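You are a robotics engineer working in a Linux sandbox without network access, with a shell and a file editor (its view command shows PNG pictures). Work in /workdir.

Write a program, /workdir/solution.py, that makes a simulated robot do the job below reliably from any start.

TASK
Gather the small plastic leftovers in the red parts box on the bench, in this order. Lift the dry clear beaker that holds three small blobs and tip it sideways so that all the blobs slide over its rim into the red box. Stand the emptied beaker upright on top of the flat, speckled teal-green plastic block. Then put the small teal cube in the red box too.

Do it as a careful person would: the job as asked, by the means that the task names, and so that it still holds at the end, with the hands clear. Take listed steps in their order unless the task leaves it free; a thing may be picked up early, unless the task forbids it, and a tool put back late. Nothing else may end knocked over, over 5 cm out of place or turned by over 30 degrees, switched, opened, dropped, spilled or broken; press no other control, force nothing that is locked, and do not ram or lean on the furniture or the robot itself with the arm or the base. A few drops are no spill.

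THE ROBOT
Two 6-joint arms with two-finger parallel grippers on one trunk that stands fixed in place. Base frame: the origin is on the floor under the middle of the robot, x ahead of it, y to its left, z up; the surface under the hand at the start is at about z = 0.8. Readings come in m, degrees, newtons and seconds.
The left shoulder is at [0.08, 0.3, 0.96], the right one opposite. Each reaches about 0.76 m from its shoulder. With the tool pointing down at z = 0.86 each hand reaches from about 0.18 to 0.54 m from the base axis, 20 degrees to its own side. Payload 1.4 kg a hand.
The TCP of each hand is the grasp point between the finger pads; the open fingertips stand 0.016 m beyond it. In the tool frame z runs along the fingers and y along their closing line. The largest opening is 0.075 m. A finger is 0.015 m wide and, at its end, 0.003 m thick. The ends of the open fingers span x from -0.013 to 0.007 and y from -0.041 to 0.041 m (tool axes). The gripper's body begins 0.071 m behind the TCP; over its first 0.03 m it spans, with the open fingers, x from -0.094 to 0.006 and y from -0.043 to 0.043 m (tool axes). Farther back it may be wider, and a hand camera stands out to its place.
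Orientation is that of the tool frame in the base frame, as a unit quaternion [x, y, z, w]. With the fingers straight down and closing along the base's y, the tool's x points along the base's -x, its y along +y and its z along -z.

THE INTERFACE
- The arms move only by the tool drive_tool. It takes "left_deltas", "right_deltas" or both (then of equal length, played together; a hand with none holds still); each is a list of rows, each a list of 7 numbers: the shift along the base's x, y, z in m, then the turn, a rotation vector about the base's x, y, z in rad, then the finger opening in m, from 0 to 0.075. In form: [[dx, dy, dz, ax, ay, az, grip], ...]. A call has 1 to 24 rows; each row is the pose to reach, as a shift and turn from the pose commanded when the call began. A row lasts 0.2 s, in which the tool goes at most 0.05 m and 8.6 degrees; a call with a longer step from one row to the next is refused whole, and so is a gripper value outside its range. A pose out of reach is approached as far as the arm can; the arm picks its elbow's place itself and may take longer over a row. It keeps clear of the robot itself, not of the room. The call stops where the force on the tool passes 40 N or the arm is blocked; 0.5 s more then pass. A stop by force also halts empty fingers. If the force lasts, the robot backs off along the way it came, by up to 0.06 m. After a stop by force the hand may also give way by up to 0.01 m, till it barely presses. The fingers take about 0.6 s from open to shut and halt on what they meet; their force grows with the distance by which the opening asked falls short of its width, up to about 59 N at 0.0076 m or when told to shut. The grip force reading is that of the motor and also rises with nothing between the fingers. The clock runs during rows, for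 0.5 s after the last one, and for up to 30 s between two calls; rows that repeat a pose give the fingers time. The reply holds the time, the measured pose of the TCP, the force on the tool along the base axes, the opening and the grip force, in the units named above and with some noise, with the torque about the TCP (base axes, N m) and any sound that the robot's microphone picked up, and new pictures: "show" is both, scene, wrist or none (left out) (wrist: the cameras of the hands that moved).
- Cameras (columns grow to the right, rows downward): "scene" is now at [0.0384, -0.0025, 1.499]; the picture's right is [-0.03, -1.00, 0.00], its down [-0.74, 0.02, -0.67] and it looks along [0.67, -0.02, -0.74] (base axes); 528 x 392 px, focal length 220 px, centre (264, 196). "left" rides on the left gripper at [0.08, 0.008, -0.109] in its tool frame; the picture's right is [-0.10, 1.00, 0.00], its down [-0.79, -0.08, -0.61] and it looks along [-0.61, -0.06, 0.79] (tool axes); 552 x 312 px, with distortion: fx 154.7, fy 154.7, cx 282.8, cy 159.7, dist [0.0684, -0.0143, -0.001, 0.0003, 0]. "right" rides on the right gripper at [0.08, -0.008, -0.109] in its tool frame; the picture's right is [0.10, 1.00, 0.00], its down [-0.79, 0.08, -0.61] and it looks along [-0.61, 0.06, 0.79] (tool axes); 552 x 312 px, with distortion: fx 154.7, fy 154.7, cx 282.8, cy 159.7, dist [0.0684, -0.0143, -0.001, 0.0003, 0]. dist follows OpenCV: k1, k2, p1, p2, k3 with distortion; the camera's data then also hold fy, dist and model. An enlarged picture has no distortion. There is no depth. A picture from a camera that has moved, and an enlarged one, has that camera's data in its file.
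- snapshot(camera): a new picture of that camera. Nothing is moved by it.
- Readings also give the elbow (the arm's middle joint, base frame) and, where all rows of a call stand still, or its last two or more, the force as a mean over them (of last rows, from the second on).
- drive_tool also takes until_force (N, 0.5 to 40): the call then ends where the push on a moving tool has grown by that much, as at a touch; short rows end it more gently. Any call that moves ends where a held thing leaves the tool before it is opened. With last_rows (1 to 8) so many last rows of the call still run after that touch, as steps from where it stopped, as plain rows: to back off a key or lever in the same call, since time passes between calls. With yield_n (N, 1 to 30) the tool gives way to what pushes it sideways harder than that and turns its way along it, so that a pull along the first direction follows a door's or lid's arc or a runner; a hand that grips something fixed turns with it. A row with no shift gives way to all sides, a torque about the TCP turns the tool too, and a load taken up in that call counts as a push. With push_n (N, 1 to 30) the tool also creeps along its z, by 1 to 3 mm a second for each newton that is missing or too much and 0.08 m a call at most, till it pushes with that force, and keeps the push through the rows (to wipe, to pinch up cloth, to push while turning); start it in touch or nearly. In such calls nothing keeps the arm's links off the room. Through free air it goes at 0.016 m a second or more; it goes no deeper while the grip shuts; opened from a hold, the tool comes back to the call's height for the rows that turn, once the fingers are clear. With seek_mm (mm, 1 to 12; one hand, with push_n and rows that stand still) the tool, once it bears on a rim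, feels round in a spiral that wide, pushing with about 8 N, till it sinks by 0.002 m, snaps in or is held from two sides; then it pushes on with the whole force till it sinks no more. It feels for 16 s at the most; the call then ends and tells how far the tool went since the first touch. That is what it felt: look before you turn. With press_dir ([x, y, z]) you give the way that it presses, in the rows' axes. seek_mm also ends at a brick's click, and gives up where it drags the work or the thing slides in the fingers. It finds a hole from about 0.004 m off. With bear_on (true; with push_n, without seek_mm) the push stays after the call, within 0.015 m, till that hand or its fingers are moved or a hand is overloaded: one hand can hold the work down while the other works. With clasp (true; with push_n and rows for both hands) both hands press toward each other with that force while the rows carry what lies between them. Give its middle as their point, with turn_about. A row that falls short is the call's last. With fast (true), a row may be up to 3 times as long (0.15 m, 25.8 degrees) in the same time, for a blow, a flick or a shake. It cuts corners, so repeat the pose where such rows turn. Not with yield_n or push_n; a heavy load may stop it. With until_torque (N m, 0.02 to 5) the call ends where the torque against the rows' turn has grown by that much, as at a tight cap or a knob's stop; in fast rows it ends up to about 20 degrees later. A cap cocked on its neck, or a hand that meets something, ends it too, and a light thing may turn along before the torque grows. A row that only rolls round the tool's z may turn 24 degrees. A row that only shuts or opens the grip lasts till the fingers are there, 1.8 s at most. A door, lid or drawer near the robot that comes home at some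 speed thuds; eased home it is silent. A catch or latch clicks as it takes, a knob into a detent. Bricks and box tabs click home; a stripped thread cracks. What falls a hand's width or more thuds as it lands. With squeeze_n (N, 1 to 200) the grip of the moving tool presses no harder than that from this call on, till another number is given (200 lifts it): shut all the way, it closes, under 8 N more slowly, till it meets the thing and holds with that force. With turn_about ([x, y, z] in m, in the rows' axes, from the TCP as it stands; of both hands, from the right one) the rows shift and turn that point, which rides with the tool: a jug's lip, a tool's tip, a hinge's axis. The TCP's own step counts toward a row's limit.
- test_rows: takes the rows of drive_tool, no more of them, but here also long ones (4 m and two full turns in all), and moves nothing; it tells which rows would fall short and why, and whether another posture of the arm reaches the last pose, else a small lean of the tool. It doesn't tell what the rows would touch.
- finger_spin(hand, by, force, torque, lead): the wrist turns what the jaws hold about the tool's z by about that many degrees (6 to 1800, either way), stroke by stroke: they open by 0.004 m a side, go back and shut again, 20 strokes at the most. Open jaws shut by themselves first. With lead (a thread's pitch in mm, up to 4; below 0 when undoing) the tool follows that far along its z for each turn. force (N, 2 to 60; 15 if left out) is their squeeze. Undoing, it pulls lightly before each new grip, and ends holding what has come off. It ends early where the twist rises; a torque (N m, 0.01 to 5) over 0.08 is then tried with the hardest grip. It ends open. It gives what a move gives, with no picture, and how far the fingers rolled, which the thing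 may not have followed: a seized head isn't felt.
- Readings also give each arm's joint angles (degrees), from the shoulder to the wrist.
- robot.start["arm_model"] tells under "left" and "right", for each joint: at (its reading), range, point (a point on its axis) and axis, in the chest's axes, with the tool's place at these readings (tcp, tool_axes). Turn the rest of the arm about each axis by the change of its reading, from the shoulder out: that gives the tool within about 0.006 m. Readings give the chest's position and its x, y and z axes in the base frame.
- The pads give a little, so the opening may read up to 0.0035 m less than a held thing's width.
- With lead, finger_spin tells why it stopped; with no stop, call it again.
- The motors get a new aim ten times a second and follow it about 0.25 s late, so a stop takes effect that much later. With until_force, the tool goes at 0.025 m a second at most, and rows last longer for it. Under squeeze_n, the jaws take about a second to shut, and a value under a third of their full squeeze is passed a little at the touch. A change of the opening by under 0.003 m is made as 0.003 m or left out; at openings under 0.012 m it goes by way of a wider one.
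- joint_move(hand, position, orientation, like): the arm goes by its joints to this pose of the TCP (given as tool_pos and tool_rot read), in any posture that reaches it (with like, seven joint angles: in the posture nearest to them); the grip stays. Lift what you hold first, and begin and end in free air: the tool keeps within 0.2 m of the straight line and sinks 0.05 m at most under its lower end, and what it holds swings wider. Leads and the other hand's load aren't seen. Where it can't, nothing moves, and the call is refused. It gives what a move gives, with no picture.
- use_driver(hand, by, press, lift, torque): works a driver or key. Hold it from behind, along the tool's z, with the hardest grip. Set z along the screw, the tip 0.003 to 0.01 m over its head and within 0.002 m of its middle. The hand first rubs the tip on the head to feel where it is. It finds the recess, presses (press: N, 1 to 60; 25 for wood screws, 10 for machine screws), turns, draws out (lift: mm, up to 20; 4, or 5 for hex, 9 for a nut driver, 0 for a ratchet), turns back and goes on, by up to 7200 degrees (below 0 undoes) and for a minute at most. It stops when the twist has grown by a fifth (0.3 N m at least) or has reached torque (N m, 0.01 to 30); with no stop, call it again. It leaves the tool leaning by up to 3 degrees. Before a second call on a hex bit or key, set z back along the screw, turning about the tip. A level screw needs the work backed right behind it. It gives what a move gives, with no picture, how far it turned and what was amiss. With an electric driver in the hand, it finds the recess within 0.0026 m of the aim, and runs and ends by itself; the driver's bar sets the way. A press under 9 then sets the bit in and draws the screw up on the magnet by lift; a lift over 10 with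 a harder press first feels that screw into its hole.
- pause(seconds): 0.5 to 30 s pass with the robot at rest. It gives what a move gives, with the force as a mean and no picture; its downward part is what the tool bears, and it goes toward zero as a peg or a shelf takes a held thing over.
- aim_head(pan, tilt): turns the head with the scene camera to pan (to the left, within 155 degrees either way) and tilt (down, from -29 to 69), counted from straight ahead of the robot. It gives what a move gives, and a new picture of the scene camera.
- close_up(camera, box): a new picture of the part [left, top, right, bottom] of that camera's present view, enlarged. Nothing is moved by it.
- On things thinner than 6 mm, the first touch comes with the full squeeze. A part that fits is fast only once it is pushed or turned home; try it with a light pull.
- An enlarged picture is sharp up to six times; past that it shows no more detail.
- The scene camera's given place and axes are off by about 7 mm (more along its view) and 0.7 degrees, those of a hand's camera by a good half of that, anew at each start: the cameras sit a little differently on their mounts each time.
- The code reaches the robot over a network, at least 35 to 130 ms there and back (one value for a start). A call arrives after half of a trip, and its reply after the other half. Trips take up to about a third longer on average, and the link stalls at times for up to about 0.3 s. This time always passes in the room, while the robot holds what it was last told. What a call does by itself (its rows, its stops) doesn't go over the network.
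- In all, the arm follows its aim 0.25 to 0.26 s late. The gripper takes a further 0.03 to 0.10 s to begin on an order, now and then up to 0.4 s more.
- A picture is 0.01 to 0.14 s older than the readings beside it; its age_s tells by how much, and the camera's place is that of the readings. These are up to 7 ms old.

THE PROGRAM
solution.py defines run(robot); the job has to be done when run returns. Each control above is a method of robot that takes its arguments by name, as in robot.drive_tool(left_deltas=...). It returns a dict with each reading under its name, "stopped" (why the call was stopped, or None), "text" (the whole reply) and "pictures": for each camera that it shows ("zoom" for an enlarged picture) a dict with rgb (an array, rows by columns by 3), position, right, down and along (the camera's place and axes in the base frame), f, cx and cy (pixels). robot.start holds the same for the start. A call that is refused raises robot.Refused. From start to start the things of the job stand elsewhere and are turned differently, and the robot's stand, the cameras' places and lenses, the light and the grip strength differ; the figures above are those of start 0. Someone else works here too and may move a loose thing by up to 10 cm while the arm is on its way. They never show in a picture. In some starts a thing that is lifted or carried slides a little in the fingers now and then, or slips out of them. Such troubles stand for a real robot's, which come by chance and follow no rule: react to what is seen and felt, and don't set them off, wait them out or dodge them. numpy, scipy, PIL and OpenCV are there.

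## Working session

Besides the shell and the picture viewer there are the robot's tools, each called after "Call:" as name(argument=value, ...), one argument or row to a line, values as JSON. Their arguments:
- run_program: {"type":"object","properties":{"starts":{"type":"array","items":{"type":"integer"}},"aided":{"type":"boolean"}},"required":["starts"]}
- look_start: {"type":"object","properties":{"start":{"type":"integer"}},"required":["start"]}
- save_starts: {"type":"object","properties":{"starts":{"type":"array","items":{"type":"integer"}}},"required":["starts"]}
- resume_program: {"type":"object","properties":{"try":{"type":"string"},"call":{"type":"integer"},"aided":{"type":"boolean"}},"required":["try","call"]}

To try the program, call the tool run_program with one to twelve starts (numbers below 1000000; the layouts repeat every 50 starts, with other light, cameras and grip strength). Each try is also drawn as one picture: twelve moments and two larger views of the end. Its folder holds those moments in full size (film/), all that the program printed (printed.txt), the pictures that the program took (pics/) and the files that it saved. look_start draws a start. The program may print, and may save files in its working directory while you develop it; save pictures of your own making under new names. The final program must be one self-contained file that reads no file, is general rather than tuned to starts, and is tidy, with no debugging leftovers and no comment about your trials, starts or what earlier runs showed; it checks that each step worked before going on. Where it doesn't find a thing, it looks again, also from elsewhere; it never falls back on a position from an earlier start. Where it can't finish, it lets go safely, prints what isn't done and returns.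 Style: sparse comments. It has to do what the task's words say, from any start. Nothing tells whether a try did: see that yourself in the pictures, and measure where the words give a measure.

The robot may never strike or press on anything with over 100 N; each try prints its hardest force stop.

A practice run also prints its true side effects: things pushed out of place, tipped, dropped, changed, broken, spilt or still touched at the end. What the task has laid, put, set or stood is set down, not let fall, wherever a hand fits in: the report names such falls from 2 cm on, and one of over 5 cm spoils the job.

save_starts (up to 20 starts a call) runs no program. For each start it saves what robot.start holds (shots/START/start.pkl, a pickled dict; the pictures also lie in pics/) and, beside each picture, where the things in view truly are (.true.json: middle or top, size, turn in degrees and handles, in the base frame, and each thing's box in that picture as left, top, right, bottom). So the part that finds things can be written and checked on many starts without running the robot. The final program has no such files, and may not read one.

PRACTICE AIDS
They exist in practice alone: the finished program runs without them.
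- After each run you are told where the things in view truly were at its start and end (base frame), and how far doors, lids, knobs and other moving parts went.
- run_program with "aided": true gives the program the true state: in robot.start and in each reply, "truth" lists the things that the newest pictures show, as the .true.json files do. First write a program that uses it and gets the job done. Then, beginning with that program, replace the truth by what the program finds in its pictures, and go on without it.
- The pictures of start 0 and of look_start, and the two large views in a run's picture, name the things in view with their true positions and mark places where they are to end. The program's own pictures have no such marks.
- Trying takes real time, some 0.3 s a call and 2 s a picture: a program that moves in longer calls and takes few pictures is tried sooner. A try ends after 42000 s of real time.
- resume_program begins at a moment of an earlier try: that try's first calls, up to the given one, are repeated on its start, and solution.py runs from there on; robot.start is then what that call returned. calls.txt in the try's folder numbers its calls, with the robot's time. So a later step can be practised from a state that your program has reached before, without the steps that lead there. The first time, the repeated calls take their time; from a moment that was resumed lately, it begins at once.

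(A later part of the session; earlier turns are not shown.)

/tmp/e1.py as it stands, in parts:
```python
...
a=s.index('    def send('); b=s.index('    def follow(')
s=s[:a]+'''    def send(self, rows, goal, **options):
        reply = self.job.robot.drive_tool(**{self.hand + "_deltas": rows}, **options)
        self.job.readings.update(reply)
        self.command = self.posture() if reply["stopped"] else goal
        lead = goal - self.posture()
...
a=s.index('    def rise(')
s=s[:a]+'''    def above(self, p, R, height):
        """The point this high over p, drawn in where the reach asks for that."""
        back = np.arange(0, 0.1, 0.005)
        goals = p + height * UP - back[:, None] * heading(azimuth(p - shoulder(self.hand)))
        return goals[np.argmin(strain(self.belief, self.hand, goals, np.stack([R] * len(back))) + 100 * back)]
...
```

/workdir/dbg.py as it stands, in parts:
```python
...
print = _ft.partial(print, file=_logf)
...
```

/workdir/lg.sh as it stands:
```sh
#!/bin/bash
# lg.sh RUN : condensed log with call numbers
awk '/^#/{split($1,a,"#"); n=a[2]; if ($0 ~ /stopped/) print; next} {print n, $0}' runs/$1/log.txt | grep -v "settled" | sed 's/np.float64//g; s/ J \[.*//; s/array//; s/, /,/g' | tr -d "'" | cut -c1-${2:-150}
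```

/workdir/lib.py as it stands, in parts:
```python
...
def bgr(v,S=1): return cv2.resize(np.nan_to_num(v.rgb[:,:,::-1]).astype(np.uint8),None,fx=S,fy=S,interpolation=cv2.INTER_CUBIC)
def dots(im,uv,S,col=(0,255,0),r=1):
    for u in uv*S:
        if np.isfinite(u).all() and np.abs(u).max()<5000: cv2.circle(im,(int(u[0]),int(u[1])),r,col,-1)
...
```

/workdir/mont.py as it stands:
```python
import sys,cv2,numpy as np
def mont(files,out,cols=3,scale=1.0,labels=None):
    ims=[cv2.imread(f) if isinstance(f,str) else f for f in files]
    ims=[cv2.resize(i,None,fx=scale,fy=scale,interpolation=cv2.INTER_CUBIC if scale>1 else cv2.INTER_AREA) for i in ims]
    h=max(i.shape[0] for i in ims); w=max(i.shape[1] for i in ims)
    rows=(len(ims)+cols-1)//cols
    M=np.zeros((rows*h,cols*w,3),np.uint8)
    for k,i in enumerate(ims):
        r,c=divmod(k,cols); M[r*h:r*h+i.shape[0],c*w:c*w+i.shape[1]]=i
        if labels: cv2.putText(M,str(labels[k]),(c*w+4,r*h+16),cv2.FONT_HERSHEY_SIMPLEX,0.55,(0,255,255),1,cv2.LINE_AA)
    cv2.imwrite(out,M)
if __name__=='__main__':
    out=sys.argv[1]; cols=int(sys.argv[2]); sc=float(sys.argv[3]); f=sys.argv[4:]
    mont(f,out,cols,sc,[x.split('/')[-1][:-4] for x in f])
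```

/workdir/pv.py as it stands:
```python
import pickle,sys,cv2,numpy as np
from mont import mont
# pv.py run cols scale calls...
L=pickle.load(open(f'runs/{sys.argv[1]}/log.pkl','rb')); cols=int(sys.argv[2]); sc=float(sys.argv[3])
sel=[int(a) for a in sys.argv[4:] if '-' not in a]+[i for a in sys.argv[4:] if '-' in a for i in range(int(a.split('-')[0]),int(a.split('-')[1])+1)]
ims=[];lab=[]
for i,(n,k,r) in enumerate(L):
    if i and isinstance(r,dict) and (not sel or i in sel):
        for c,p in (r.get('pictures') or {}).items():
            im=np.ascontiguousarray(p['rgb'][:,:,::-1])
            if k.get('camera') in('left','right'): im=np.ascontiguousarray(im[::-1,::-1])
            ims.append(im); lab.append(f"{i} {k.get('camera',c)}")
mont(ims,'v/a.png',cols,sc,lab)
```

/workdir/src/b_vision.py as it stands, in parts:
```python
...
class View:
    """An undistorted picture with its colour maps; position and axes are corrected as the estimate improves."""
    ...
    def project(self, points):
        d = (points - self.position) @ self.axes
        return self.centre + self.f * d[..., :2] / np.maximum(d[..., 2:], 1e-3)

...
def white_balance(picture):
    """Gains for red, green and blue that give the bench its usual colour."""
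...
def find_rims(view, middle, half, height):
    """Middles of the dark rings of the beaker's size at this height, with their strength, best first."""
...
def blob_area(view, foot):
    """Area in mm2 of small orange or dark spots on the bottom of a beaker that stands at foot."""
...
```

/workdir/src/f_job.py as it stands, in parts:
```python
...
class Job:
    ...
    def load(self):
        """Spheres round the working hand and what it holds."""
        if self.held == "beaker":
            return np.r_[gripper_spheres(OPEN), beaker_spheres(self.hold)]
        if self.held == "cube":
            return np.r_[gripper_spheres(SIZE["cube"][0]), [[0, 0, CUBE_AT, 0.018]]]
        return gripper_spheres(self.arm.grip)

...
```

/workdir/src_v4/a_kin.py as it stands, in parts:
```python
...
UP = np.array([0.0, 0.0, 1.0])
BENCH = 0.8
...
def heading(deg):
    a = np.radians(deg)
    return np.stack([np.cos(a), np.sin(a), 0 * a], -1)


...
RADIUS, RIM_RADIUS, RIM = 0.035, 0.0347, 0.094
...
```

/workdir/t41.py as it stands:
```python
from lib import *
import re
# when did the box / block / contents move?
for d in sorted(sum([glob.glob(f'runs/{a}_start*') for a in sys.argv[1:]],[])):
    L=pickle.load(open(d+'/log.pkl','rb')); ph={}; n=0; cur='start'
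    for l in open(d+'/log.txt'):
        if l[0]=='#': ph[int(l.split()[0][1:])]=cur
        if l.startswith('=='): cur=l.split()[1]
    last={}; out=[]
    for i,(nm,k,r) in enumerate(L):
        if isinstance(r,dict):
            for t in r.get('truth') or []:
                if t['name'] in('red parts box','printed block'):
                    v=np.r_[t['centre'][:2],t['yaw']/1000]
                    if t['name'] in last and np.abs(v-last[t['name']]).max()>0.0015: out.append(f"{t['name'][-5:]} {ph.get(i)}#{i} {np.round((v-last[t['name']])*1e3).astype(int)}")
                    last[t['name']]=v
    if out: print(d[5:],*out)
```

Call:
run_program(
  starts=[110,51,54,56,57,59,62,63,83,86],
  aided=true,
)

```text
start 110: the program ran to its end; ended at 171 s after 100 calls; force stops 0; side effects: none; picture: runs/029_start110/film.png
truly, at the start (base frame, m): lab beaker middle [0.703, 0.119, 0.847], turned -152.0 degrees; red parts box middle [0.673, -0.088, 0.83], turned -47.0 degrees; printed block middle [0.447, 0.085, 0.811], turned -33.0 degrees; test cube middle [0.345, 0.028, 0.812], turned -69.0 degrees; laptop lid middle [0.554, -0.386, 0.813], turned to -0.0 degrees (shut 0.0, open 125.0); laptop middle [0.554, -0.386, 0.805], turned -90.0 degrees; sponge middle [0.66, 0.23, 0.816]; printed bracket middle [0.615, -0.114, 0.821], turned -47.0 degrees; used print sheet middle [0.718, 0.425, 0.801], turned -90.0 degrees; cable comb middle [0.687, -0.103, 0.811], turned -22.0 degrees; printed bracket middle [0.703, -0.032, 0.821], turned 3.0 degrees
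truly, at the end (base frame, m): lab beaker middle [0.456, 0.078, 0.869], turned -143.0 degrees; red parts box middle [0.673, -0.092, 0.83], turned -46.0 degrees; printed block middle [0.447, 0.085, 0.811], turned -33.0 degrees; test cube middle [0.665, -0.136, 0.815], turned -71.0 degrees; laptop lid middle [0.554, -0.386, 0.813], turned to -0.0 degrees (shut 0.0, open 125.0); laptop middle [0.554, -0.386, 0.805], turned -90.0 degrees
truly, parts that move: laptop lid turns from 0 (shut) to 125 (open) degrees: -0 at the start, -0 to -0 on the way, -0 at the end; pliers handle turns from 0 (shut) to 28 (open) degrees: 0 at the start, 0 to 0 on the way, 0 at the end

start 51: the program ran to its end; ended at 195 s after 104 calls; force stops 0; side effects: none; picture: runs/029_start51/film.png
truly, at the start (base frame, m): lab beaker middle [0.497, -0.002, 0.847], turned 103.0 degrees; red parts box middle [0.607, -0.244, 0.83], turned -71.0 degrees; printed block middle [0.476, 0.119, 0.811], turned 28.0 degrees; test cube middle [0.318, -0.063, 0.812], turned 94.0 degrees; printed bracket middle [0.544, -0.244, 0.821], turned -71.0 degrees; cable comb middle [0.613, -0.263, 0.811], turned -46.0 degrees; laptop lid middle [0.504, -0.536, 0.813], turned to -0.0 degrees (shut 0.0, open 125.0); laptop middle [0.504, -0.536, 0.805], turned -90.0 degrees; printed bracket middle [0.657, -0.206, 0.821], turned -21.0 degrees; used print sheet middle [0.668, 0.275, 0.801], turned -90.0 degrees; sponge middle [0.61, 0.08, 0.816]; printed pot middle [0.705, 0.44, 0.822], turned -90.0 degrees; sanding block middle [0.61, 0.615, 0.815], turned 0.0 degrees; printed gear middle [0.778, 0.435, 0.81], turned -90.0 degrees
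truly, at the end (base frame, m): lab beaker middle [0.476, 0.118, 0.869], turned 98.0 degrees; red parts box middle [0.607, -0.244, 0.83], turned -71.0 degrees; printed block middle [0.476, 0.119, 0.811], turned 28.0 degrees; test cube middle [0.58, -0.284, 0.815], turned -39.0 degrees; laptop lid middle [0.504, -0.536, 0.813], turned to -0.0 degrees (shut 0.0, open 125.0); laptop middle [0.504, -0.536, 0.805], turned -90.0 degrees; printed bracket middle [0.544, -0.244, 0.821], turned -71.0 degrees; cable comb middle [0.613, -0.263, 0.811], turned -47.0 degrees; sanding block middle [0.61, 0.615, 0.815], turned 0.0 degrees
truly, parts that move: laptop lid turns from 0 (shut) to 125 (open) degrees: -0 at the start, -0 to -0 on the way, -0 at the end; pliers handle turns from 0 (shut) to 28 (open) degrees: 0 at the start, 0 to 0 on the way, 0 at the end
Setback: the cube is not where it was

start 54: the program ran to its end; ended at 190 s after 97 calls; force stops 0; side effects: none; picture: runs/029_start54/film.png
truly, at the start (base frame, m): lab beaker middle [0.44, 0.171, 0.847], turned 103.0 degrees; red parts box middle [0.548, -0.063, 0.83], turned 169.0 degrees; printed block middle [0.309, 0.103, 0.811], turned -41.0 degrees; test cube middle [0.272, -0.062, 0.812], turned 18.0 degrees; laptop lid middle [0.454, -0.386, 0.813], turned to -0.0 degrees (shut 0.0, open 125.0); laptop middle [0.454, -0.386, 0.805], turned -90.0 degrees; sponge middle [0.56, 0.23, 0.816]; printed bracket middle [0.556, -0.126, 0.821], turned -141.0 degrees; used print sheet middle [0.618, 0.425, 0.801], turned -90.0 degrees; cable comb middle [0.528, -0.059, 0.811], turned -166.0 degrees; printed bracket middle [0.579, -0.008, 0.821], turned 169.0 degrees; glue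 stick middle [0.76, 0.25, 0.848], turned -90.0 degrees; printed pot middle [0.655, 0.59, 0.822], turned -90.0 degrees; beaker of water middle [0.8, 0.335, 0.847], turned -90.0 degrees; printed gear middle [0.728, 0.585, 0.81], turned -90.0 degrees
truly, at the end (base frame, m): lab beaker middle [0.313, 0.102, 0.869], turned 101.0 degrees; red parts box middle [0.548, -0.063, 0.83], turned 169.0 degrees; purge blob middle [0.585, -0.033, 0.808], turned 150.0 degrees; purge blob middle [0.606, -0.024, 0.805], turned 83.0 degrees; printed block middle [0.309, 0.103, 0.811], turned -41.0 degrees; test cube middle [0.515, -0.11, 0.815], turned -20.0 degrees; laptop lid middle [0.454, -0.386, 0.813], turned to -0.0 degrees (shut 0.0, open 125.0); laptop middle [0.454, -0.386, 0.805], turned -90.0 degrees; sponge middle [0.56, 0.23, 0.816]; used print sheet middle [0.618, 0.425, 0.801], turned -90.0 degrees
truly, parts that move: laptop lid turns from 0 (shut) to 125 (open) degrees: -0 at the start, -0 to -0 on the way, -0 at the end; pliers handle turns from 0 (shut) to 28 (open) degrees: 0 at the start, 0 to 0 on the way, 0 at the end
Setback: the beaker is not where it was

start 56: the program ran to its end; ended at 164 s after 87 calls; force stops 0; side effects: none; picture: runs/029_start56/film.png
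truly, at the start (base frame, m): lab beaker middle [0.532, 0.127, 0.847], turned 136.0 degrees; red parts box middle [0.547, -0.072, 0.83], turned 89.0 degrees; printed block middle [0.369, 0.167, 0.811], turned -128.0 degrees; test cube middle [0.323, 0.077, 0.812], turned 72.0 degrees; laptop lid middle [0.504, -0.386, 0.813], turned to -0.0 degrees (shut 0.0, open 125.0); laptop middle [0.504, -0.386, 0.805], turned -90.0 degrees; printed bracket middle [0.487, -0.091, 0.821], turned 139.0 degrees; sponge middle [0.61, 0.23, 0.816]; printed bracket middle [0.607, -0.093, 0.821], turned 89.0 degrees; cable comb middle [0.547, -0.052, 0.811], turned 114.0 degrees; used print sheet middle [0.668, 0.425, 0.801], turned -90.0 degrees; glue stick middle [0.81, 0.25, 0.848], turned -90.0 degrees; printed pot middle [0.705, 0.59, 0.822], turned -90.0 degrees
truly, at the end (base frame, m): lab beaker middle [0.367, 0.161, 0.869], turned -180.0 degrees; red parts box middle [0.547, -0.072, 0.83], turned 89.0 degrees; printed block middle [0.369, 0.167, 0.811], turned -128.0 degrees; test cube middle [0.5, -0.044, 0.818], turned 10.0 degrees; laptop lid middle [0.504, -0.386, 0.813], turned to -0.0 degrees (shut 0.0, open 125.0); laptop middle [0.504, -0.386, 0.805], turned -90.0 degrees; sponge middle [0.61, 0.23, 0.816]; used print sheet middle [0.668, 0.425, 0.801], turned -90.0 degrees
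truly, parts that move: laptop lid turns from 0 (shut) to 125 (open) degrees: -0 at the start, -0 to -0 on the way, -0 at the end; pliers handle turns from 0 (shut) to 28 (open) degrees: 0 at the start, 0 to 0 on the way, 0 at the end

start 57: the program ran to its end; ended at 167 s after 85 calls; force stops 0; side effects: none; picture: runs/029_start57/film.png
truly, at the start (base frame, m): lab beaker middle [0.511, -0.024, 0.847], turned -91.0 degrees; red parts box middle [0.546, -0.178, 0.83], turned 94.0 degrees; printed block middle [0.368, 0.026, 0.811], turned -1.0 degrees; test cube middle [0.362, -0.166, 0.812], turned -65.0 degrees; printed bracket middle [0.487, -0.202, 0.821], turned 144.0 degrees; laptop lid middle [0.454, -0.486, 0.813], turned to -0.0 degrees (shut 0.0, open 125.0); laptop middle [0.454, -0.486, 0.805], turned -90.0 degrees; cable comb middle [0.545, -0.158, 0.811], turned 119.0 degrees; printed bracket middle [0.607, -0.194, 0.821], turned 94.0 degrees; used print sheet middle [0.618, 0.325, 0.801], turned -90.0 degrees; sponge middle [0.56, 0.13, 0.816]; printed pot middle [0.655, 0.49, 0.822], turned -90.0 degrees; glue stick middle [0.76, 0.15, 0.848], turned -90.0 degrees; sanding block middle [0.56, 0.665, 0.815], turned 0.0 degrees; beaker of water middle [0.8, 0.235, 0.847], turned -90.0 degrees; small pliers middle [0.817, -0.141, 0.86], turned -90.0 degrees
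truly, at the end (base frame, m): lab beaker middle [0.37, 0.031, 0.869], turned -88.0 degrees; red parts box middle [0.547, -0.179, 0.83], turned 94.0 degrees; purge blob middle [0.511, -0.117, 0.808], turned 3.0 degrees; printed block middle [0.368, 0.026, 0.811], turned -1.0 degrees; test cube middle [0.504, -0.157, 0.815], turned -76.0 degrees; laptop lid middle [0.454, -0.486, 0.813], turned to -0.0 degrees (shut 0.0, open 125.0); laptop middle [0.454, -0.486, 0.805], turned -90.0 degrees; printed bracket middle [0.488, -0.202, 0.821], turned 144.0 degrees; used print sheet middle [0.618, 0.325, 0.801], turned -90.0 degrees; printed pot middle [0.655, 0.49, 0.822], turned -90.0 degrees; sanding block middle [0.56, 0.665, 0.815], turned 0.0 degrees; cable comb middle [0.545, -0.158, 0.811], turned 119.0 degrees; printed bracket middle [0.608, -0.194, 0.821], turned 94.0 degrees
truly, parts that move: laptop lid turns from 0 (shut) to 125 (open) degrees: -0 at the start, -0 to -0 on the way, -0 at the end; pliers handle turns from 0 (shut) to 28 (open) degrees: 0 at the start, 0 to 0 on the way, 0 at the end

start 59: the program ran to its end; ended at 165 s after 88 calls; force stops 0; side effects: none; picture: runs/029_start59/film.png
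truly, at the start (base frame, m): lab beaker middle [0.675, 0.006, 0.847], turned 134.0 degrees; red parts box middle [0.672, -0.202, 0.83], turned -7.0 degrees; printed block middle [0.428, 0.178, 0.811], turned 115.0 degrees; test cube middle [0.434, -0.076, 0.812], turned 42.0 degrees; laptop lid middle [0.504, -0.486, 0.813], turned to -0.0 degrees (shut 0.0, open 125.0); laptop middle [0.504, -0.486, 0.805], turned -90.0 degrees; printed bracket middle [0.645, -0.259, 0.821], turned -7.0 degrees; sponge middle [0.61, 0.13, 0.816]; used print sheet middle [0.668, 0.325, 0.801], turned -90.0 degrees; printed bracket middle [0.659, -0.14, 0.821], turned 44.0 degrees; cable comb middle [0.692, -0.204, 0.811], turned 18.0 degrees; printed pot middle [0.705, 0.49, 0.822], turned -90.0 degrees; sanding block middle [0.61, 0.665, 0.815], turned 0.0 degrees; printed gear middle [0.778, 0.485, 0.81], turned -90.0 degrees; glue stick middle [0.81, 0.15, 0.848], turned -90.0 degrees
truly, at the end (base frame, m): lab beaker middle [0.43, 0.177, 0.869], turned -176.0 degrees; red parts box middle [0.672, -0.202, 0.83], turned -7.0 degrees; printed block middle [0.428, 0.178, 0.811], turned 115.0 degrees; test cube middle [0.706, -0.158, 0.815], turned -8.0 degrees; laptop lid middle [0.504, -0.486, 0.813], turned to -0.0 degrees (shut 0.0, open 125.0); laptop middle [0.504, -0.486, 0.805], turned -90.0 degrees; printed bracket middle [0.645, -0.259, 0.821], turned -7.0 degrees
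truly, parts that move: laptop lid turns from 0 (shut) to 125 (open) degrees: -0 at the start, -0 to -0 on the way, -0 at the end; pliers handle turns from 0 (shut) to 28 (open) degrees: 0 at the start, 0 to 0 on the way, 0 at the end

start 62: the program ran to its end; ended at 415 s after 179 calls; force stops 0; side effects: none; picture: runs/029_start62/film.png
truly, at the start (base frame, m): lab beaker middle [0.533, 0.044, 0.847], turned 120.0 degrees; red parts box middle [0.634, -0.141, 0.83], turned -68.0 degrees; printed block middle [0.289, 0.142, 0.811], turned 102.0 degrees; test cube middle [0.319, -0.182, 0.812], turned -139.0 degrees; laptop lid middle [0.454, -0.436, 0.813], turned to -0.0 degrees (shut 0.0, open 125.0); laptop middle [0.454, -0.436, 0.805], turned -90.0 degrees; sponge middle [0.56, 0.18, 0.816]; printed bracket middle [0.571, -0.145, 0.821], turned -68.0 degrees; used print sheet middle [0.618, 0.375, 0.801], turned -90.0 degrees; cable comb middle [0.642, -0.16, 0.811], turned -43.0 degrees; printed bracket middle [0.682, -0.1, 0.821], turned -18.0 degrees; printed pot middle [0.655, 0.54, 0.822], turned -90.0 degrees; glue stick middle [0.76, 0.2, 0.848], turned -90.0 degrees; beaker of water middle [0.8, 0.285, 0.847], turned -90.0 degrees; printed gear middle [0.728, 0.535, 0.81], turned -90.0 degrees; sanding block middle [0.56, 0.715, 0.815], turned 0.0 degrees
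truly, at the end (base frame, m): lab beaker middle [0.54, 0.043, 0.847], turned 159.0 degrees; red parts box middle [0.634, -0.141, 0.83], turned -68.0 degrees; printed block middle [0.289, 0.142, 0.811], turned 102.0 degrees; test cube middle [0.319, -0.182, 0.812], turned -139.0 degrees; laptop lid middle [0.454, -0.436, 0.813], turned to -0.0 degrees (shut 0.0, open 125.0); laptop middle [0.454, -0.436, 0.805], turned -90.0 degrees; used print sheet middle [0.618, 0.375, 0.801], turned -90.0 degrees; sponge middle [0.56, 0.18, 0.816]; printed pot middle [0.655, 0.54, 0.822], turned -90.0 degrees; printed bracket middle [0.571, -0.145, 0.821], turned -68.0 degrees
truly, parts that move: laptop lid turns from 0 (shut) to 125 (open) degrees: -0 at the start, -0 to -0 on the way, -0 at the end; pliers handle turns from 0 (shut) to 28 (open) degrees: 0 at the start, 0 to 0 on the way, 0 at the end
Setback: the cube is not where it was | Setback: the cube is not where it was | Setback: the cube is not where it was | Setback: the cube is not where it was | Setback: the cube is not where it was | Setback: the cube is not where it was | Setback: the cube is not where it was | Setback: the cube is not where it was | Setback: the cube is not where it was | Setback: the cube is not where it was |

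start 63: the program ran to its end; ended at 170 s after 90 calls; force stops 0; side effects: none; picture: runs/029_start63/film.png
truly, at the start (base frame, m): lab beaker middle [0.582, 0.109, 0.847], turned -142.0 degrees; red parts box middle [0.5, -0.068, 0.83], turned -92.0 degrees; printed block middle [0.397, 0.24, 0.811], turned 32.0 degrees; test cube middle [0.363, 0.019, 0.812], turned -137.0 degrees; laptop lid middle [0.454, -0.386, 0.813], turned to -0.0 degrees (shut 0.0, open 125.0); laptop middle [0.454, -0.386, 0.805], turned -90.0 degrees; sponge middle [0.56, 0.23, 0.816]; cable comb middle [0.499, -0.088, 0.811], turned -67.0 degrees; used print sheet middle [0.618, 0.425, 0.801], turned -90.0 degrees; printed bracket middle [0.441, -0.046, 0.821], turned -92.0 degrees; printed bracket middle [0.561, -0.05, 0.821], turned -42.0 degrees; glue stick middle [0.76, 0.25, 0.848], turned -90.0 degrees; printed pot middle [0.655, 0.59, 0.822], turned -90.0 degrees; beaker of water middle [0.8, 0.335, 0.847], turned -90.0 degrees; printed gear middle [0.728, 0.585, 0.81], turned -90.0 degrees
truly, at the end (base frame, m): lab beaker middle [0.395, 0.239, 0.869], turned -98.0 degrees; red parts box middle [0.501, -0.068, 0.83], turned -92.0 degrees; purge blob middle [0.527, -0.049, 0.805], turned 34.0 degrees; printed block middle [0.397, 0.24, 0.811], turned 32.0 degrees; test cube middle [0.491, -0.036, 0.819], turned 178.0 degrees; laptop lid middle [0.454, -0.386, 0.813], turned to -0.0 degrees (shut 0.0, open 125.0); laptop middle [0.454, -0.386, 0.805], turned -90.0 degrees; sponge middle [0.56, 0.23, 0.816]; used print sheet middle [0.618, 0.425, 0.801], turned -90.0 degrees; printed pot middle [0.655, 0.59, 0.822], turned -90.0 degrees
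truly, parts that move: laptop lid turns from 0 (shut) to 125 (open) degrees: -0 at the start, -0 to -0 on the way, -0 at the end; pliers handle turns from 0 (shut) to 28 (open) degrees: 0 at the start, 0 to 0 on the way, 0 at the end

start 83: the program ran to its end; ended at 158 s after 86 calls; force stops 0; side effects: none; picture: runs/029_start83/film.png
truly, at the start (base frame, m): lab beaker middle [0.678, 0.083, 0.847], turned -136.0 degrees; red parts box middle [0.705, -0.118, 0.83], turned -84.0 degrees; printed block middle [0.515, 0.242, 0.811], turned 124.0 degrees; test cube middle [0.424, 0.013, 0.812], turned -20.0 degrees; laptop lid middle [0.554, -0.386, 0.813], turned to -0.0 degrees (shut 0.0, open 125.0); laptop middle [0.554, -0.386, 0.805], turned -90.0 degrees; sponge middle [0.66, 0.23, 0.816]; printed bracket middle [0.643, -0.105, 0.821], turned -84.0 degrees; used print sheet middle [0.718, 0.425, 0.801], turned -90.0 degrees; cable comb middle [0.707, -0.138, 0.811], turned -59.0 degrees; printed bracket middle [0.762, -0.091, 0.821], turned -33.0 degrees
truly, at the end (base frame, m): lab beaker middle [0.516, 0.241, 0.869], turned -117.0 degrees; red parts box middle [0.705, -0.118, 0.83], turned -83.0 degrees; printed block middle [0.515, 0.242, 0.811], turned 124.0 degrees; test cube middle [0.695, -0.083, 0.815], turned -81.0 degrees; laptop lid middle [0.554, -0.386, 0.813], turned to -0.0 degrees (shut 0.0, open 125.0); laptop middle [0.554, -0.386, 0.805], turned -90.0 degrees
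truly, parts that move: laptop lid turns from 0 (shut) to 125 (open) degrees: -0 at the start, -0 to -0 on the way, -0 at the end; pliers handle turns from 0 (shut) to 28 (open) degrees: 0 at the start, 0 to 0 on the way, 0 at the end

start 86: the program ran to its end; ended at 165 s after 89 calls; force stops 0; side effects: none; picture: runs/029_start86/film.png
truly, at the start (base frame, m): lab beaker middle [0.612, 0.036, 0.847], turned -153.0 degrees; red parts box middle [0.752, -0.154, 0.83], turned -73.0 degrees; printed block middle [0.439, 0.052, 0.811], turned 108.0 degrees; test cube middle [0.429, -0.082, 0.812], turned -22.0 degrees; laptop lid middle [0.554, -0.436, 0.813], turned to -0.0 degrees (shut 0.0, open 125.0); laptop middle [0.554, -0.436, 0.805], turned -90.0 degrees; sponge middle [0.66, 0.18, 0.816]; used print sheet middle [0.718, 0.375, 0.801], turned -90.0 degrees; cable comb middle [0.758, -0.173, 0.811], turned -48.0 degrees; printed pot middle [0.755, 0.54, 0.822], turned -90.0 degrees; printed bracket middle [0.804, -0.117, 0.821], turned -23.0 degrees
truly, at the end (base frame, m): lab beaker middle [0.439, 0.048, 0.869], turned -142.0 degrees; red parts box middle [0.751, -0.155, 0.83], turned -73.0 degrees; printed block middle [0.439, 0.052, 0.811], turned 108.0 degrees; test cube middle [0.729, -0.181, 0.815], turned -77.0 degrees; laptop lid middle [0.554, -0.436, 0.813], turned to -0.0 degrees (shut 0.0, open 125.0); laptop middle [0.554, -0.436, 0.805], turned -90.0 degrees
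truly, parts that move: laptop lid turns from 0 (shut) to 125 (open) degrees: -0 at the start, -0 to -0 on the way, -0 at the end; pliers handle turns from 0 (shut) to 28 (open) degrees: 0 at the start, 0 to 0 on the way, 0 at the end
```

```bash
cd /workdir && python t36.py 029 | cut -c1-110; python t41.py 029; ./lg.sh 029_start62 190 | sed -n '/== stand_beaker/,$p' | grep -v "glass\|hold" | head -9; echo; ./lg.sh 029_start54 190 | head -12 | cut -c1-170; cat t31.py; sed -n '/def marks/,$p' src/c_belief.py
```

```text
029_110 w50 z0.08 (85,-19 z5) (46,-33 z5)
029_51 w-40 z0.08 (49,6 z5) (90,-1 z5) (83,35 z5)
029_54 w-40 z0.08 (58,30 z8) (63,52 z5) (101,21 z5)
029_56 w20 z0.07 (35,-30 z5) (-5,-27 z8) (59,-28 z5)
029_57 w20 z0.07 (39,31 z5) (74,-32 z8) (77,-10 z5)
029_59 w40 z0.09 (32,30 z5) (70,-58 z8) (62,-82 z8) (45,2 z5)
029_62 w-30 z0.08
029_63 w30 z0.07 (80,11 z5) (36,-9 z5) (-16,-8 z8)
029_83 w50 z0.09 (-4,12 z5) (18,-15 z5) (81,-94 z5)
029_86 w-50 z0.09
24 30
029_start110 s box stow_cube#92 [ 0 -4  1]

7   survey {box: [0.545,-0.059,168.978],block: [0.309,0.107,138.622],cube: [0.271,-0.059,14.418],beaker: [0.465,0.185,255.0]} 0.0 False
7 == take_beaker
7   plan_beaker (right,Hold(at=([-0.002, 0.   , 0.062]),pitch=32),(58.179417721104876))
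9   agree {box: [1.0,0.0,72.0],block: [0.76,0.0,42.0],beaker: [0.0,0.0,42.0]}
9   plan_beaker (right,Hold(at=([-0.002, 0.   , 0.062]),pitch=32),(57.5845524087348))
11   agree {beaker: [0.07,0.0,42.0]}
12   agree {beaker: [0.05,0.0,42.0]}
12 Setback: the beaker is not where it was
16   survey {box: [0.551,-0.062,168.725],block: [0.314,0.105,138.548],cube: [0.276,-0.061,14.113],beaker: [0.446,0.174,84.0]} 0.0 False
16 == take_beaker
16   plan_beaker (right,Hold(at=([-0.002, 0.   , 0.062]),pitch=32),(62.85554365383642))
18   agree {box: [1.0,0.0,73.0],block: [0.8,0.0,40.0],beaker: [0.43,0.0,42.0]}
import rep,sys,numpy as np,cv2
from mont import mont
ns,rb=rep.load(sys.argv[1]); want=list(map(int,sys.argv[2:])); ims=[]
B=ns['Belief']; f=B.agreement
def ag(b,v,names):
    r=f(b,v,names)
    if rb.i in want:
        S=1.4; im=cv2.resize(np.nan_to_num(v.rgb[:,:,::-1]).astype(np.uint8),None,fx=S,fy=S,interpolation=cv2.INTER_CUBIC)
        for m in b.marks(v,names):
            uv=b.pixels(v,[m]); ok=np.abs(b.offsets(v,m,3))<1+0.0008*m[3]
            for u,o in zip(uv*S,ok): cv2.circle(im,(int(u[0]),int(u[1])),2,(0,255,0) if o else (255,0,255),-1)
        ims.append(np.ascontiguousarray(im[::-1,::-1]))
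    if rb.i>=max(want): raise KeyboardInterrupt
    return r
B.agreement=ag
try: ns['Job'](rb).work()
except KeyboardInterrupt: pass
mont(ims,'v/a.png',2,1,list(map(str,want)))
    def marks(self, view, names):
        """For each thing in the picture: its name, points on its contours, their normals, and pixels per metre."""
        tool, marks = self.aim(view), []
        for name in names:
            if name == "fingers":
                t = np.linspace(0.12, 0.92, 7)[:, None, None]
                points = (FINGER_EDGES[:, 0] * (1 - t) + FINGER_EDGES[:, 1] * t).reshape(-1, 3)
                tangents = np.tile(FINGER_EDGES[:, 1] - FINGER_EDGES[:, 0], (len(t), 1))
                points, tangents = np.r_[points, points * [1, -1, 1]], np.r_[tangents, tangents * [-1, 1, -1]]
                origin, R = tool
            else:
                origin, R = placed(np.zeros(3), self[name]), turn(self[name][2] * UP)
                if name == "beaker":
                    radial = heading(np.arange(25.0, 336.0, 7.5))
                    points, tangents = RIM_RADIUS * radial + (self.beaker_base + RIM) * UP, np.cross(UP, radial)
                    lowest_eye = self.beaker_base + RIM + 0.4 * length((view.position - origin)[:2])
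                else:
                    points, tangents = view.outline(name, self[name])
                    lowest_eye = SIZE[name][2] + 0.025
                if view.position[2] < BENCH + lowest_eye:
                    continue
            world = origin + points @ R.T
            image = view.score.get(name, view.grey)
            shown = np.isfinite(view.at(image, world)) & (view.depth(world) > 0.03) if len(world) else []
            if np.sum(shown) >= 4:
                marks.append((name, points[shown], view.normals(world[shown], tangents[shown] @ R.T),
                              view.f / np.median(view.depth(world[shown]))))
        return marks

    def offsets(self, view, mark, reach):
        name, _, normals, scale = mark
        uv = self.pixels(view, [mark])
        if name == "beaker":
            return view.ridges(uv, normals, reach, 1.2 + 0.001 * scale)
        return view.edges(name, uv, normals, reach)

    def search(self, view, names):
        """Moves the estimate to the sample of its own spread that lays the silhouettes best on their colours."""
        marks = self.marks(view, [name for name in names if name in SHAPE])
        if not marks:
            return
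        uv, J = self.jacobian(view, marks)
        L = np.linalg.cholesky(self.P)
        basis, size, ways = np.linalg.svd((J @ L).reshape(-1, len(L)), full_matrices=False)
        if size[0] < 2 * np.sqrt(len(uv)):
            return
        ends = np.cumsum([0] + [len(mark[1]) for mark in marks])
        rng, mean, spread = np.random.default_rng(0), np.zeros(6), 1.5 * np.eye(6)
        for blur in (4.0, 3.0, 2.0, 1.5):
            z = rng.multivariate_normal(mean, spread, 2000)
            moved = uv + (z @ (basis[:, :6] * size[:6]).T).reshape(len(z), -1, 2)
            gain = -0.3 * (z ** 2).sum(1)
            for (name, _, normals, _), a, b in zip(marks, ends, ends[1:]):
                score = cv2.GaussianBlur(view.score[name], (0, 0), blur)
                inner, outer = [sample(score, moved[:, a:b] + k * blur * normals) for k in (-1.5, 1.5)]
                gain += np.nansum(inner - outer, 1)
            best = z[np.argsort(-gain)[:40]]
            mean, spread = best.mean(0), 1.5 * np.cov(best.T)
        self.x = self.x + L @ (mean @ ways[:6])

    def absorb(self, view, names):
        """Updates the estimate with the contours of these things in the view."""
        self.fade("blur", 0.0)
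        if view.camera != "scene":
            q = joints(view.camera, *view.tool)
            self.fade(view.camera + " local", np.exp(-0.05 - length(q - self.posture.get(view.camera, q)) / 60))
            self.posture[view.camera] = q
        prior, prior_weight = self.x.copy(), np.linalg.inv(self.P)
        self.search(view, names)
        weight = prior_weight
        for reach in (10, 7, 5, 4, 3, 2, 2):
            marks = [mark for mark in self.marks(view, names) if mark[0] != "beaker" or reach <= 5]
            if not marks:
                continue
            uv, J = self.jacobian(view, marks)
            J = np.einsum("pk,pkn->pn", np.concatenate([mark[2] for mark in marks]), J)
            blur = np.concatenate([np.full(len(mark[1]), mark[0] != "beaker") for mark in marks])
            J[:, self.index["blur"][0]] = blur
            offsets = [self.offsets(view, mark, reach) for mark in marks]
            sd = np.concatenate([np.full(len(o), np.hypot(0.3, 0.0003 * mark[3])) for o, mark in zip(offsets, marks)])
            share = np.concatenate([np.isfinite(o) / (1 + np.isfinite(o).sum() / 25) for o in offsets])
            miss, step = np.nan_to_num(np.concatenate(offsets)) - blur * self["blur"], np.zeros(len(prior))
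            for tolerance in np.linspace(reach / 2, reach / 6, 4):
                w = share / sd ** 2 / (1 + ((miss - J @ step) / np.maximum(1.5 * sd, tolerance)) ** 2)
                weight = prior_weight + (J.T * w) @ J
                step = np.linalg.solve(weight, J.T @ (w * miss) - prior_weight @ (self.x - prior))
            self.x = self.x + step
        P = np.linalg.inv(weight)
        self.P = (P + P.T) / 2
        self.aim(view)

    def agreement(self, view, names):
        """For each thing in view: the share of its contour that is confirmed, and the share that shows bare bench."""
        shares = {}
        for mark in self.marks(view, names):
            name, points, normals, scale = mark
            confirmed = np.abs(self.offsets(view, mark, 3)) < 1.0 + 0.0008 * scale
            inner = self.pixels(view, [mark]) - (2 + 0.002 * scale) * normals
            bare = sample(view.wood, inner) > 0.5 if name in SHAPE else np.zeros(1)
            shares[name] = Shares(confirmed.mean(), bare.mean(), len(points))
        return shares
```

```bash
cd /workdir && ./lg.sh 029_start62 170 | grep -v "glass\|hold \|plan_b" | sed -n '1,22p'; python t31.py 029_start54 9 11; cp v/a.png v/b.png; python pv.py 029_start54 2 1.0 5 6 7 14 >/dev/null
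```

```text
9   survey {box: [0.633,-0.132,112.617],beaker: [0.532,0.052,300.0],block: [0.288,0.147,102.643],cube: [0.847,0.23,6.155]} 0.0 False
9 == take_beaker
11   agree {box: [0.86,0.0,76.0],beaker: [0.21,0.0,42.0],block: [1.0,0.0,14.0],cube: [0.0,1.0,4.0]}
13   agree {box: [1.0,0.0,22.0],beaker: [0.57,0.0,42.0],block: [1.0,0.0,13.0],cube: [0.0,1.0,8.0]}
14   agree {beaker: [0.69,0.0,42.0],cube: [0.0,1.0,19.0]}
14 Setback: the cube is not where it was
19   survey {box: [0.627,-0.137,112.425],block: [0.283,0.143,102.452],cube: [0.842,0.225,5.84],beaker: [0.527,0.048,300.0]} 0.0 False
19 == take_beaker
21   agree {box: [0.88,0.0,76.0],block: [1.0,0.0,12.0],cube: [0.0,1.0,4.0],beaker: [0.31,0.0,42.0]}
23   agree {box: [1.0,0.0,18.0],block: [0.8,0.0,15.0],cube: [0.0,1.0,8.0],beaker: [0.57,0.0,42.0]}
24   agree {cube: [0.0,1.0,19.0],beaker: [0.71,0.0,42.0]}
24 Setback: the cube is not where it was
29   survey {box: [0.626,-0.137,112.445],block: [0.282,0.142,102.543],cube: [0.841,0.224,5.493],beaker: [0.526,0.047,300.0]} 0.0 False
29 == take_beaker
31   agree {box: [0.9,0.0,77.0],block: [0.92,0.0,13.0],cube: [0.0,1.0,4.0],beaker: [0.33,0.0,42.0]}
33   agree {box: [1.0,0.0,20.0],block: [0.81,0.0,21.0],cube: [0.0,1.0,8.0],beaker: [0.57,0.0,42.0]}
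34   agree {cube: [0.0,1.0,19.0],beaker: [0.71,0.0,42.0]}
34 Setback: the cube is not where it was
39   survey {box: [0.626,-0.138,112.452],block: [0.282,0.142,102.485],cube: [0.84,0.224,5.771],beaker: [0.525,0.047,300.0]} 0.0 False
39 == take_beaker
41   agree {box: [0.86,0.0,78.0],block: [0.91,0.0,11.0],cube: [0.0,1.0,4.0],beaker: [0.24,0.0,42.0]}
43   agree {box: [1.0,0.0,20.0],block: [0.76,0.0,21.0],cube: [0.0,1.0,10.0],beaker: [0.5,0.0,42.0]}
```

```bash
cd /workdir && python pv.py 029_start62 2 1.0 5 7 15 17; sed -n '/    def normals/,/^def blob_area/p' src/b_vision.py
```

```text
    def normals(self, points, tangents):
        t = self.project(points + 1e-4 * tangents) - self.project(points)
        return np.stack([t[:, 1], -t[:, 0]], 1) / (length(t)[:, None] + 1e-12)

    def outline(self, name, pose):
        """Points on the thing's silhouette and the tangents there, in its own frame."""
        corners = SHAPE[name]
        rays = placed(corners, pose) - self.position
        ahead = rays.mean(0) / length(rays.mean(0))
        right = np.cross(ahead, self.axes[:, 1])
        flat = rays @ np.c_[right, np.cross(ahead, right)] / np.maximum(rays @ ahead, 1e-3)[:, None]
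        hull = cv2.convexHull(flat.astype(np.float32), returnPoints=False)[:, 0]
        gap = max(4 * length(rays.mean(0)) / self.f, sum(SIZE[name][:2]) / 60)
        points, tangents = [np.zeros((0, 3))], [np.zeros((0, 3))]
        for start, end in zip(corners[hull], corners[np.roll(hull, -1)]):
            count = int(round(length(end - start) / gap))
            under_lip = abs(end[2] - start[2]) > 0.04
            if count and not under_lip:
                points.append(start + (np.arange(count)[:, None] + 0.5) / count * (end - start))
                tangents.append(np.tile(end - start, (count, 1)))
        return np.concatenate(points), np.concatenate(tangents)

    def edges(self, name, uv, normals, reach):
        """How far along each normal the thing's colour ends; nan where it shows no edge."""
        s = np.arange(-reach - 2, reach + 2.01, 0.5)
        score = sample(self.score[name], uv[:, None] + s[:, None] * normals[:, None])
        fall = np.nan_to_num(score[:, :-4] - score[:, 4:])
        best = (fall * (1 - 0.4 * (s[2:-2] / (reach + 1)) ** 2)).argmax(1)
        offset = np.where(fall[np.arange(len(uv)), best] > 0.2, s[2:-2][best], np.nan)
        for _ in range(2):
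            colours = sample(self.rgb, uv[:, None] + (offset[:, None] + np.arange(-3, 3.01, 0.5))[..., None]
                             * normals[:, None])
            colours = colours - colours[:, -2:].mean(1, keepdims=True)
            inner = colours[:, :2].mean(1, keepdims=True)
            share = (colours * inner).sum(-1) / ((inner ** 2).sum(-1) + 1e-3)
            shift = 0.5 * share[:, 1:-1].sum(1) - 2.75
            offset = np.where(np.abs(shift) < 2.5, offset + shift, np.nan)
        return offset

    def ridges(self, uv, normals, reach, width):
        """How far along each normal a thin dark line lies; nan where there is none."""
        side = int(round(4 * width))
        s = np.arange(-int(4 * reach) - side, int(4 * reach) + side + 1) / 4
        grey = sample(self.grey, uv[:, None] + s[:, None] * normals[:, None])
        dip = np.nan_to_num(np.minimum(grey[:, :-2 * side], grey[:, 2 * side:]) - grey[:, side:-side])
        return np.where(dip.max(1) > 0.08, s[side:-side][dip.argmax(1)], np.nan)

    def dark_lines(self, points):
        grey = self.at(self.grey, points)
        filled = np.nan_to_num(grey, nan=0.0)
        return np.where(np.isnan(grey), 0, cv2.morphologyEx(filled, cv2.MORPH_BLACKHAT, np.ones((7, 7), np.uint8)))


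def white_balance(picture):
    """Gains for red, green and blue that give the bench its usual colour."""
    view = View(picture, None)
    seen = view.at(view.chroma, grid([0.52, 0.0, BENCH], 0.25, 0.005) * [1, 2, 1]).reshape(-1, 3)
    seen = seen[(seen[:, 0] - seen[:, 2] > 0.05) & (seen[:, 0] - seen[:, 1] < 0.2) & (seen[:, 0] > seen[:, 1])]
    if len(seen) < 200:
        return np.ones(3)
    gains = np.array([0.395, 0.334, 0.242]) / np.median(seen, 0)
    return gains / gains.mean()


def reach_to(p):
    return min(length(p[:2] - shoulder(hand)[:2]) for hand in SIDE)


def within_reach(p):
    return p[0] > 0.15 and reach_to(p) < 0.78


def over(p, name, pose, margin=0.0):
    local = unplaced(np.array([p[0], p[1], BENCH]), pose)
    return bool(np.all(np.abs(local[:2]) < np.array(SIZE[name][:2]) / 2 + margin))


def centroid(polygon):
    m = cv2.moments(polygon)
    return np.array([m["m10"], m["m01"]]) / max(m["m00"], 1e-6)


def find_solids(view, name):
    """Poses at which the thing's silhouette covers a patch of its colour; good fits in easy reach come first."""
    mask = (np.nan_to_num(view.score[name]) > (0.55 if name == "box" else 0.42)).astype(np.uint8)
    masks = [cv2.morphologyEx(mask, cv2.MORPH_OPEN, np.ones((3, 3), np.uint8))]
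    if name == "block":  # a beaker on top cuts it into pieces
        masks.append(cv2.morphologyEx(masks[0], cv2.MORPH_CLOSE, np.ones((int(0.03 * view.f) | 1,) * 2, np.uint8)))
    height, found = BENCH + SIZE[name][2] / 2, []
    for contour in [c for m in masks for c in cv2.findContours(m, cv2.RETR_EXTERNAL, cv2.CHAIN_APPROX_SIMPLE)[0]]:
        corners = (contour[:, 0, None] + [[0, 0], [0, 1], [1, 0], [1, 1]]).reshape(-1, 2)
        patch = cv2.convexHull(corners.astype(np.float32))
        middle = view.on_plane(centroid(patch), height)
        if cv2.contourArea(contour) < 25 or not within_reach(middle):
            continue
        fits = []
        for yaw in np.arange(0.0, 180.0, 5.0):
            pose = np.array([middle[0], middle[1], yaw])
            for _ in range(3):
                shape = cv2.convexHull(view.project(placed(SHAPE[name], pose)).astype(np.float32))
                pose[:2] += (middle - view.on_plane(centroid(shape), height))[:2]
            common = cv2.intersectConvexConvex(patch, shape)[0]
            fits.append((common / (cv2.contourArea(patch) + cv2.contourArea(shape) - common), pose))
        found.append(max(fits, key=lambda fit: fit[0]))
    found.sort(key=lambda fit: 2 * max(reach_to(fit[1]) - 0.6, 0) - fit[0])
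    return [pose for overlap, pose in found if overlap > 0.7]


def find_rims(view, middle, half, height):
    """Middles of the dark rings of the beaker's size at this height, with their strength, best first."""
    step = 0.001
    points = grid([middle[0], middle[1], height], half, step)
    dark = cv2.dilate(np.minimum(view.dark_lines(points), 0.45), np.ones((2, 2), np.uint8))
    ring = grid(np.zeros(3), 0.038, step)
    on_ring = np.abs(length(ring) - RIM_RADIUS) < step
    arcs = [on_ring & (azimuth(ring) % 360 // 30 == k) for k in range(12)]
    arcs = np.sort([cv2.filter2D(dark, -1, arc / arc.sum(), borderType=cv2.BORDER_CONSTANT) for arc in arcs], 0)
    strength = arcs[2:8].mean(0) - cv2.blur(dark, (51, 51))
    peaks = (strength == cv2.dilate(strength, np.ones((41, 41), np.uint8))) & (strength > 0.06)
    return sorted(zip(strength[peaks], points[peaks]), key=lambda rim: -rim[0])


def blob_area(view, foot):
```

View /workdir/v/a.png

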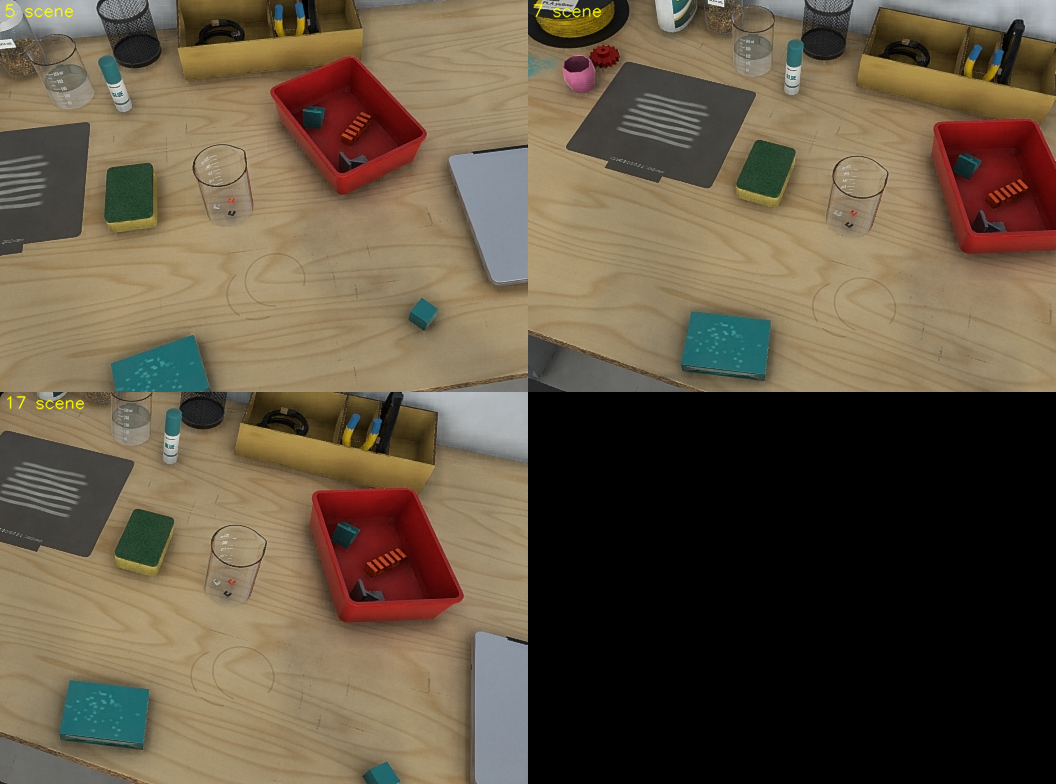

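```bash
cd /workdir && cat > t43.py <<'E'
from lib import *
L=pickle.load(open('runs/029_start54/log.pkl','rb')); g=white_balance(L[0][2]['pictures']['scene']); ims=[]
for i in (5,7):
    v=View(L[i][2]['pictures']['zoom'],'scene',None,g); im=bgr(v,1)
    for s,p in find_rims(v,[0.52,0.0],0.42,BENCH+RIM):
        print(i,round(s,3),p,blob_area(v,p-RIM*UP)); dots(im,v.project(p+RIM_RADIUS*heading(np.arange(0,360,20))),1)
    ims.append(im)
mont(ims,'v/a.png',2,1.2,None)
E
python t43.py
```

```text
5 0.278 [0.455 0.184 0.894] 117.5
5 0.065 [0.362 0.047 0.894] 0.0
7 0.284 [0.455 0.184 0.894] 163.25
```

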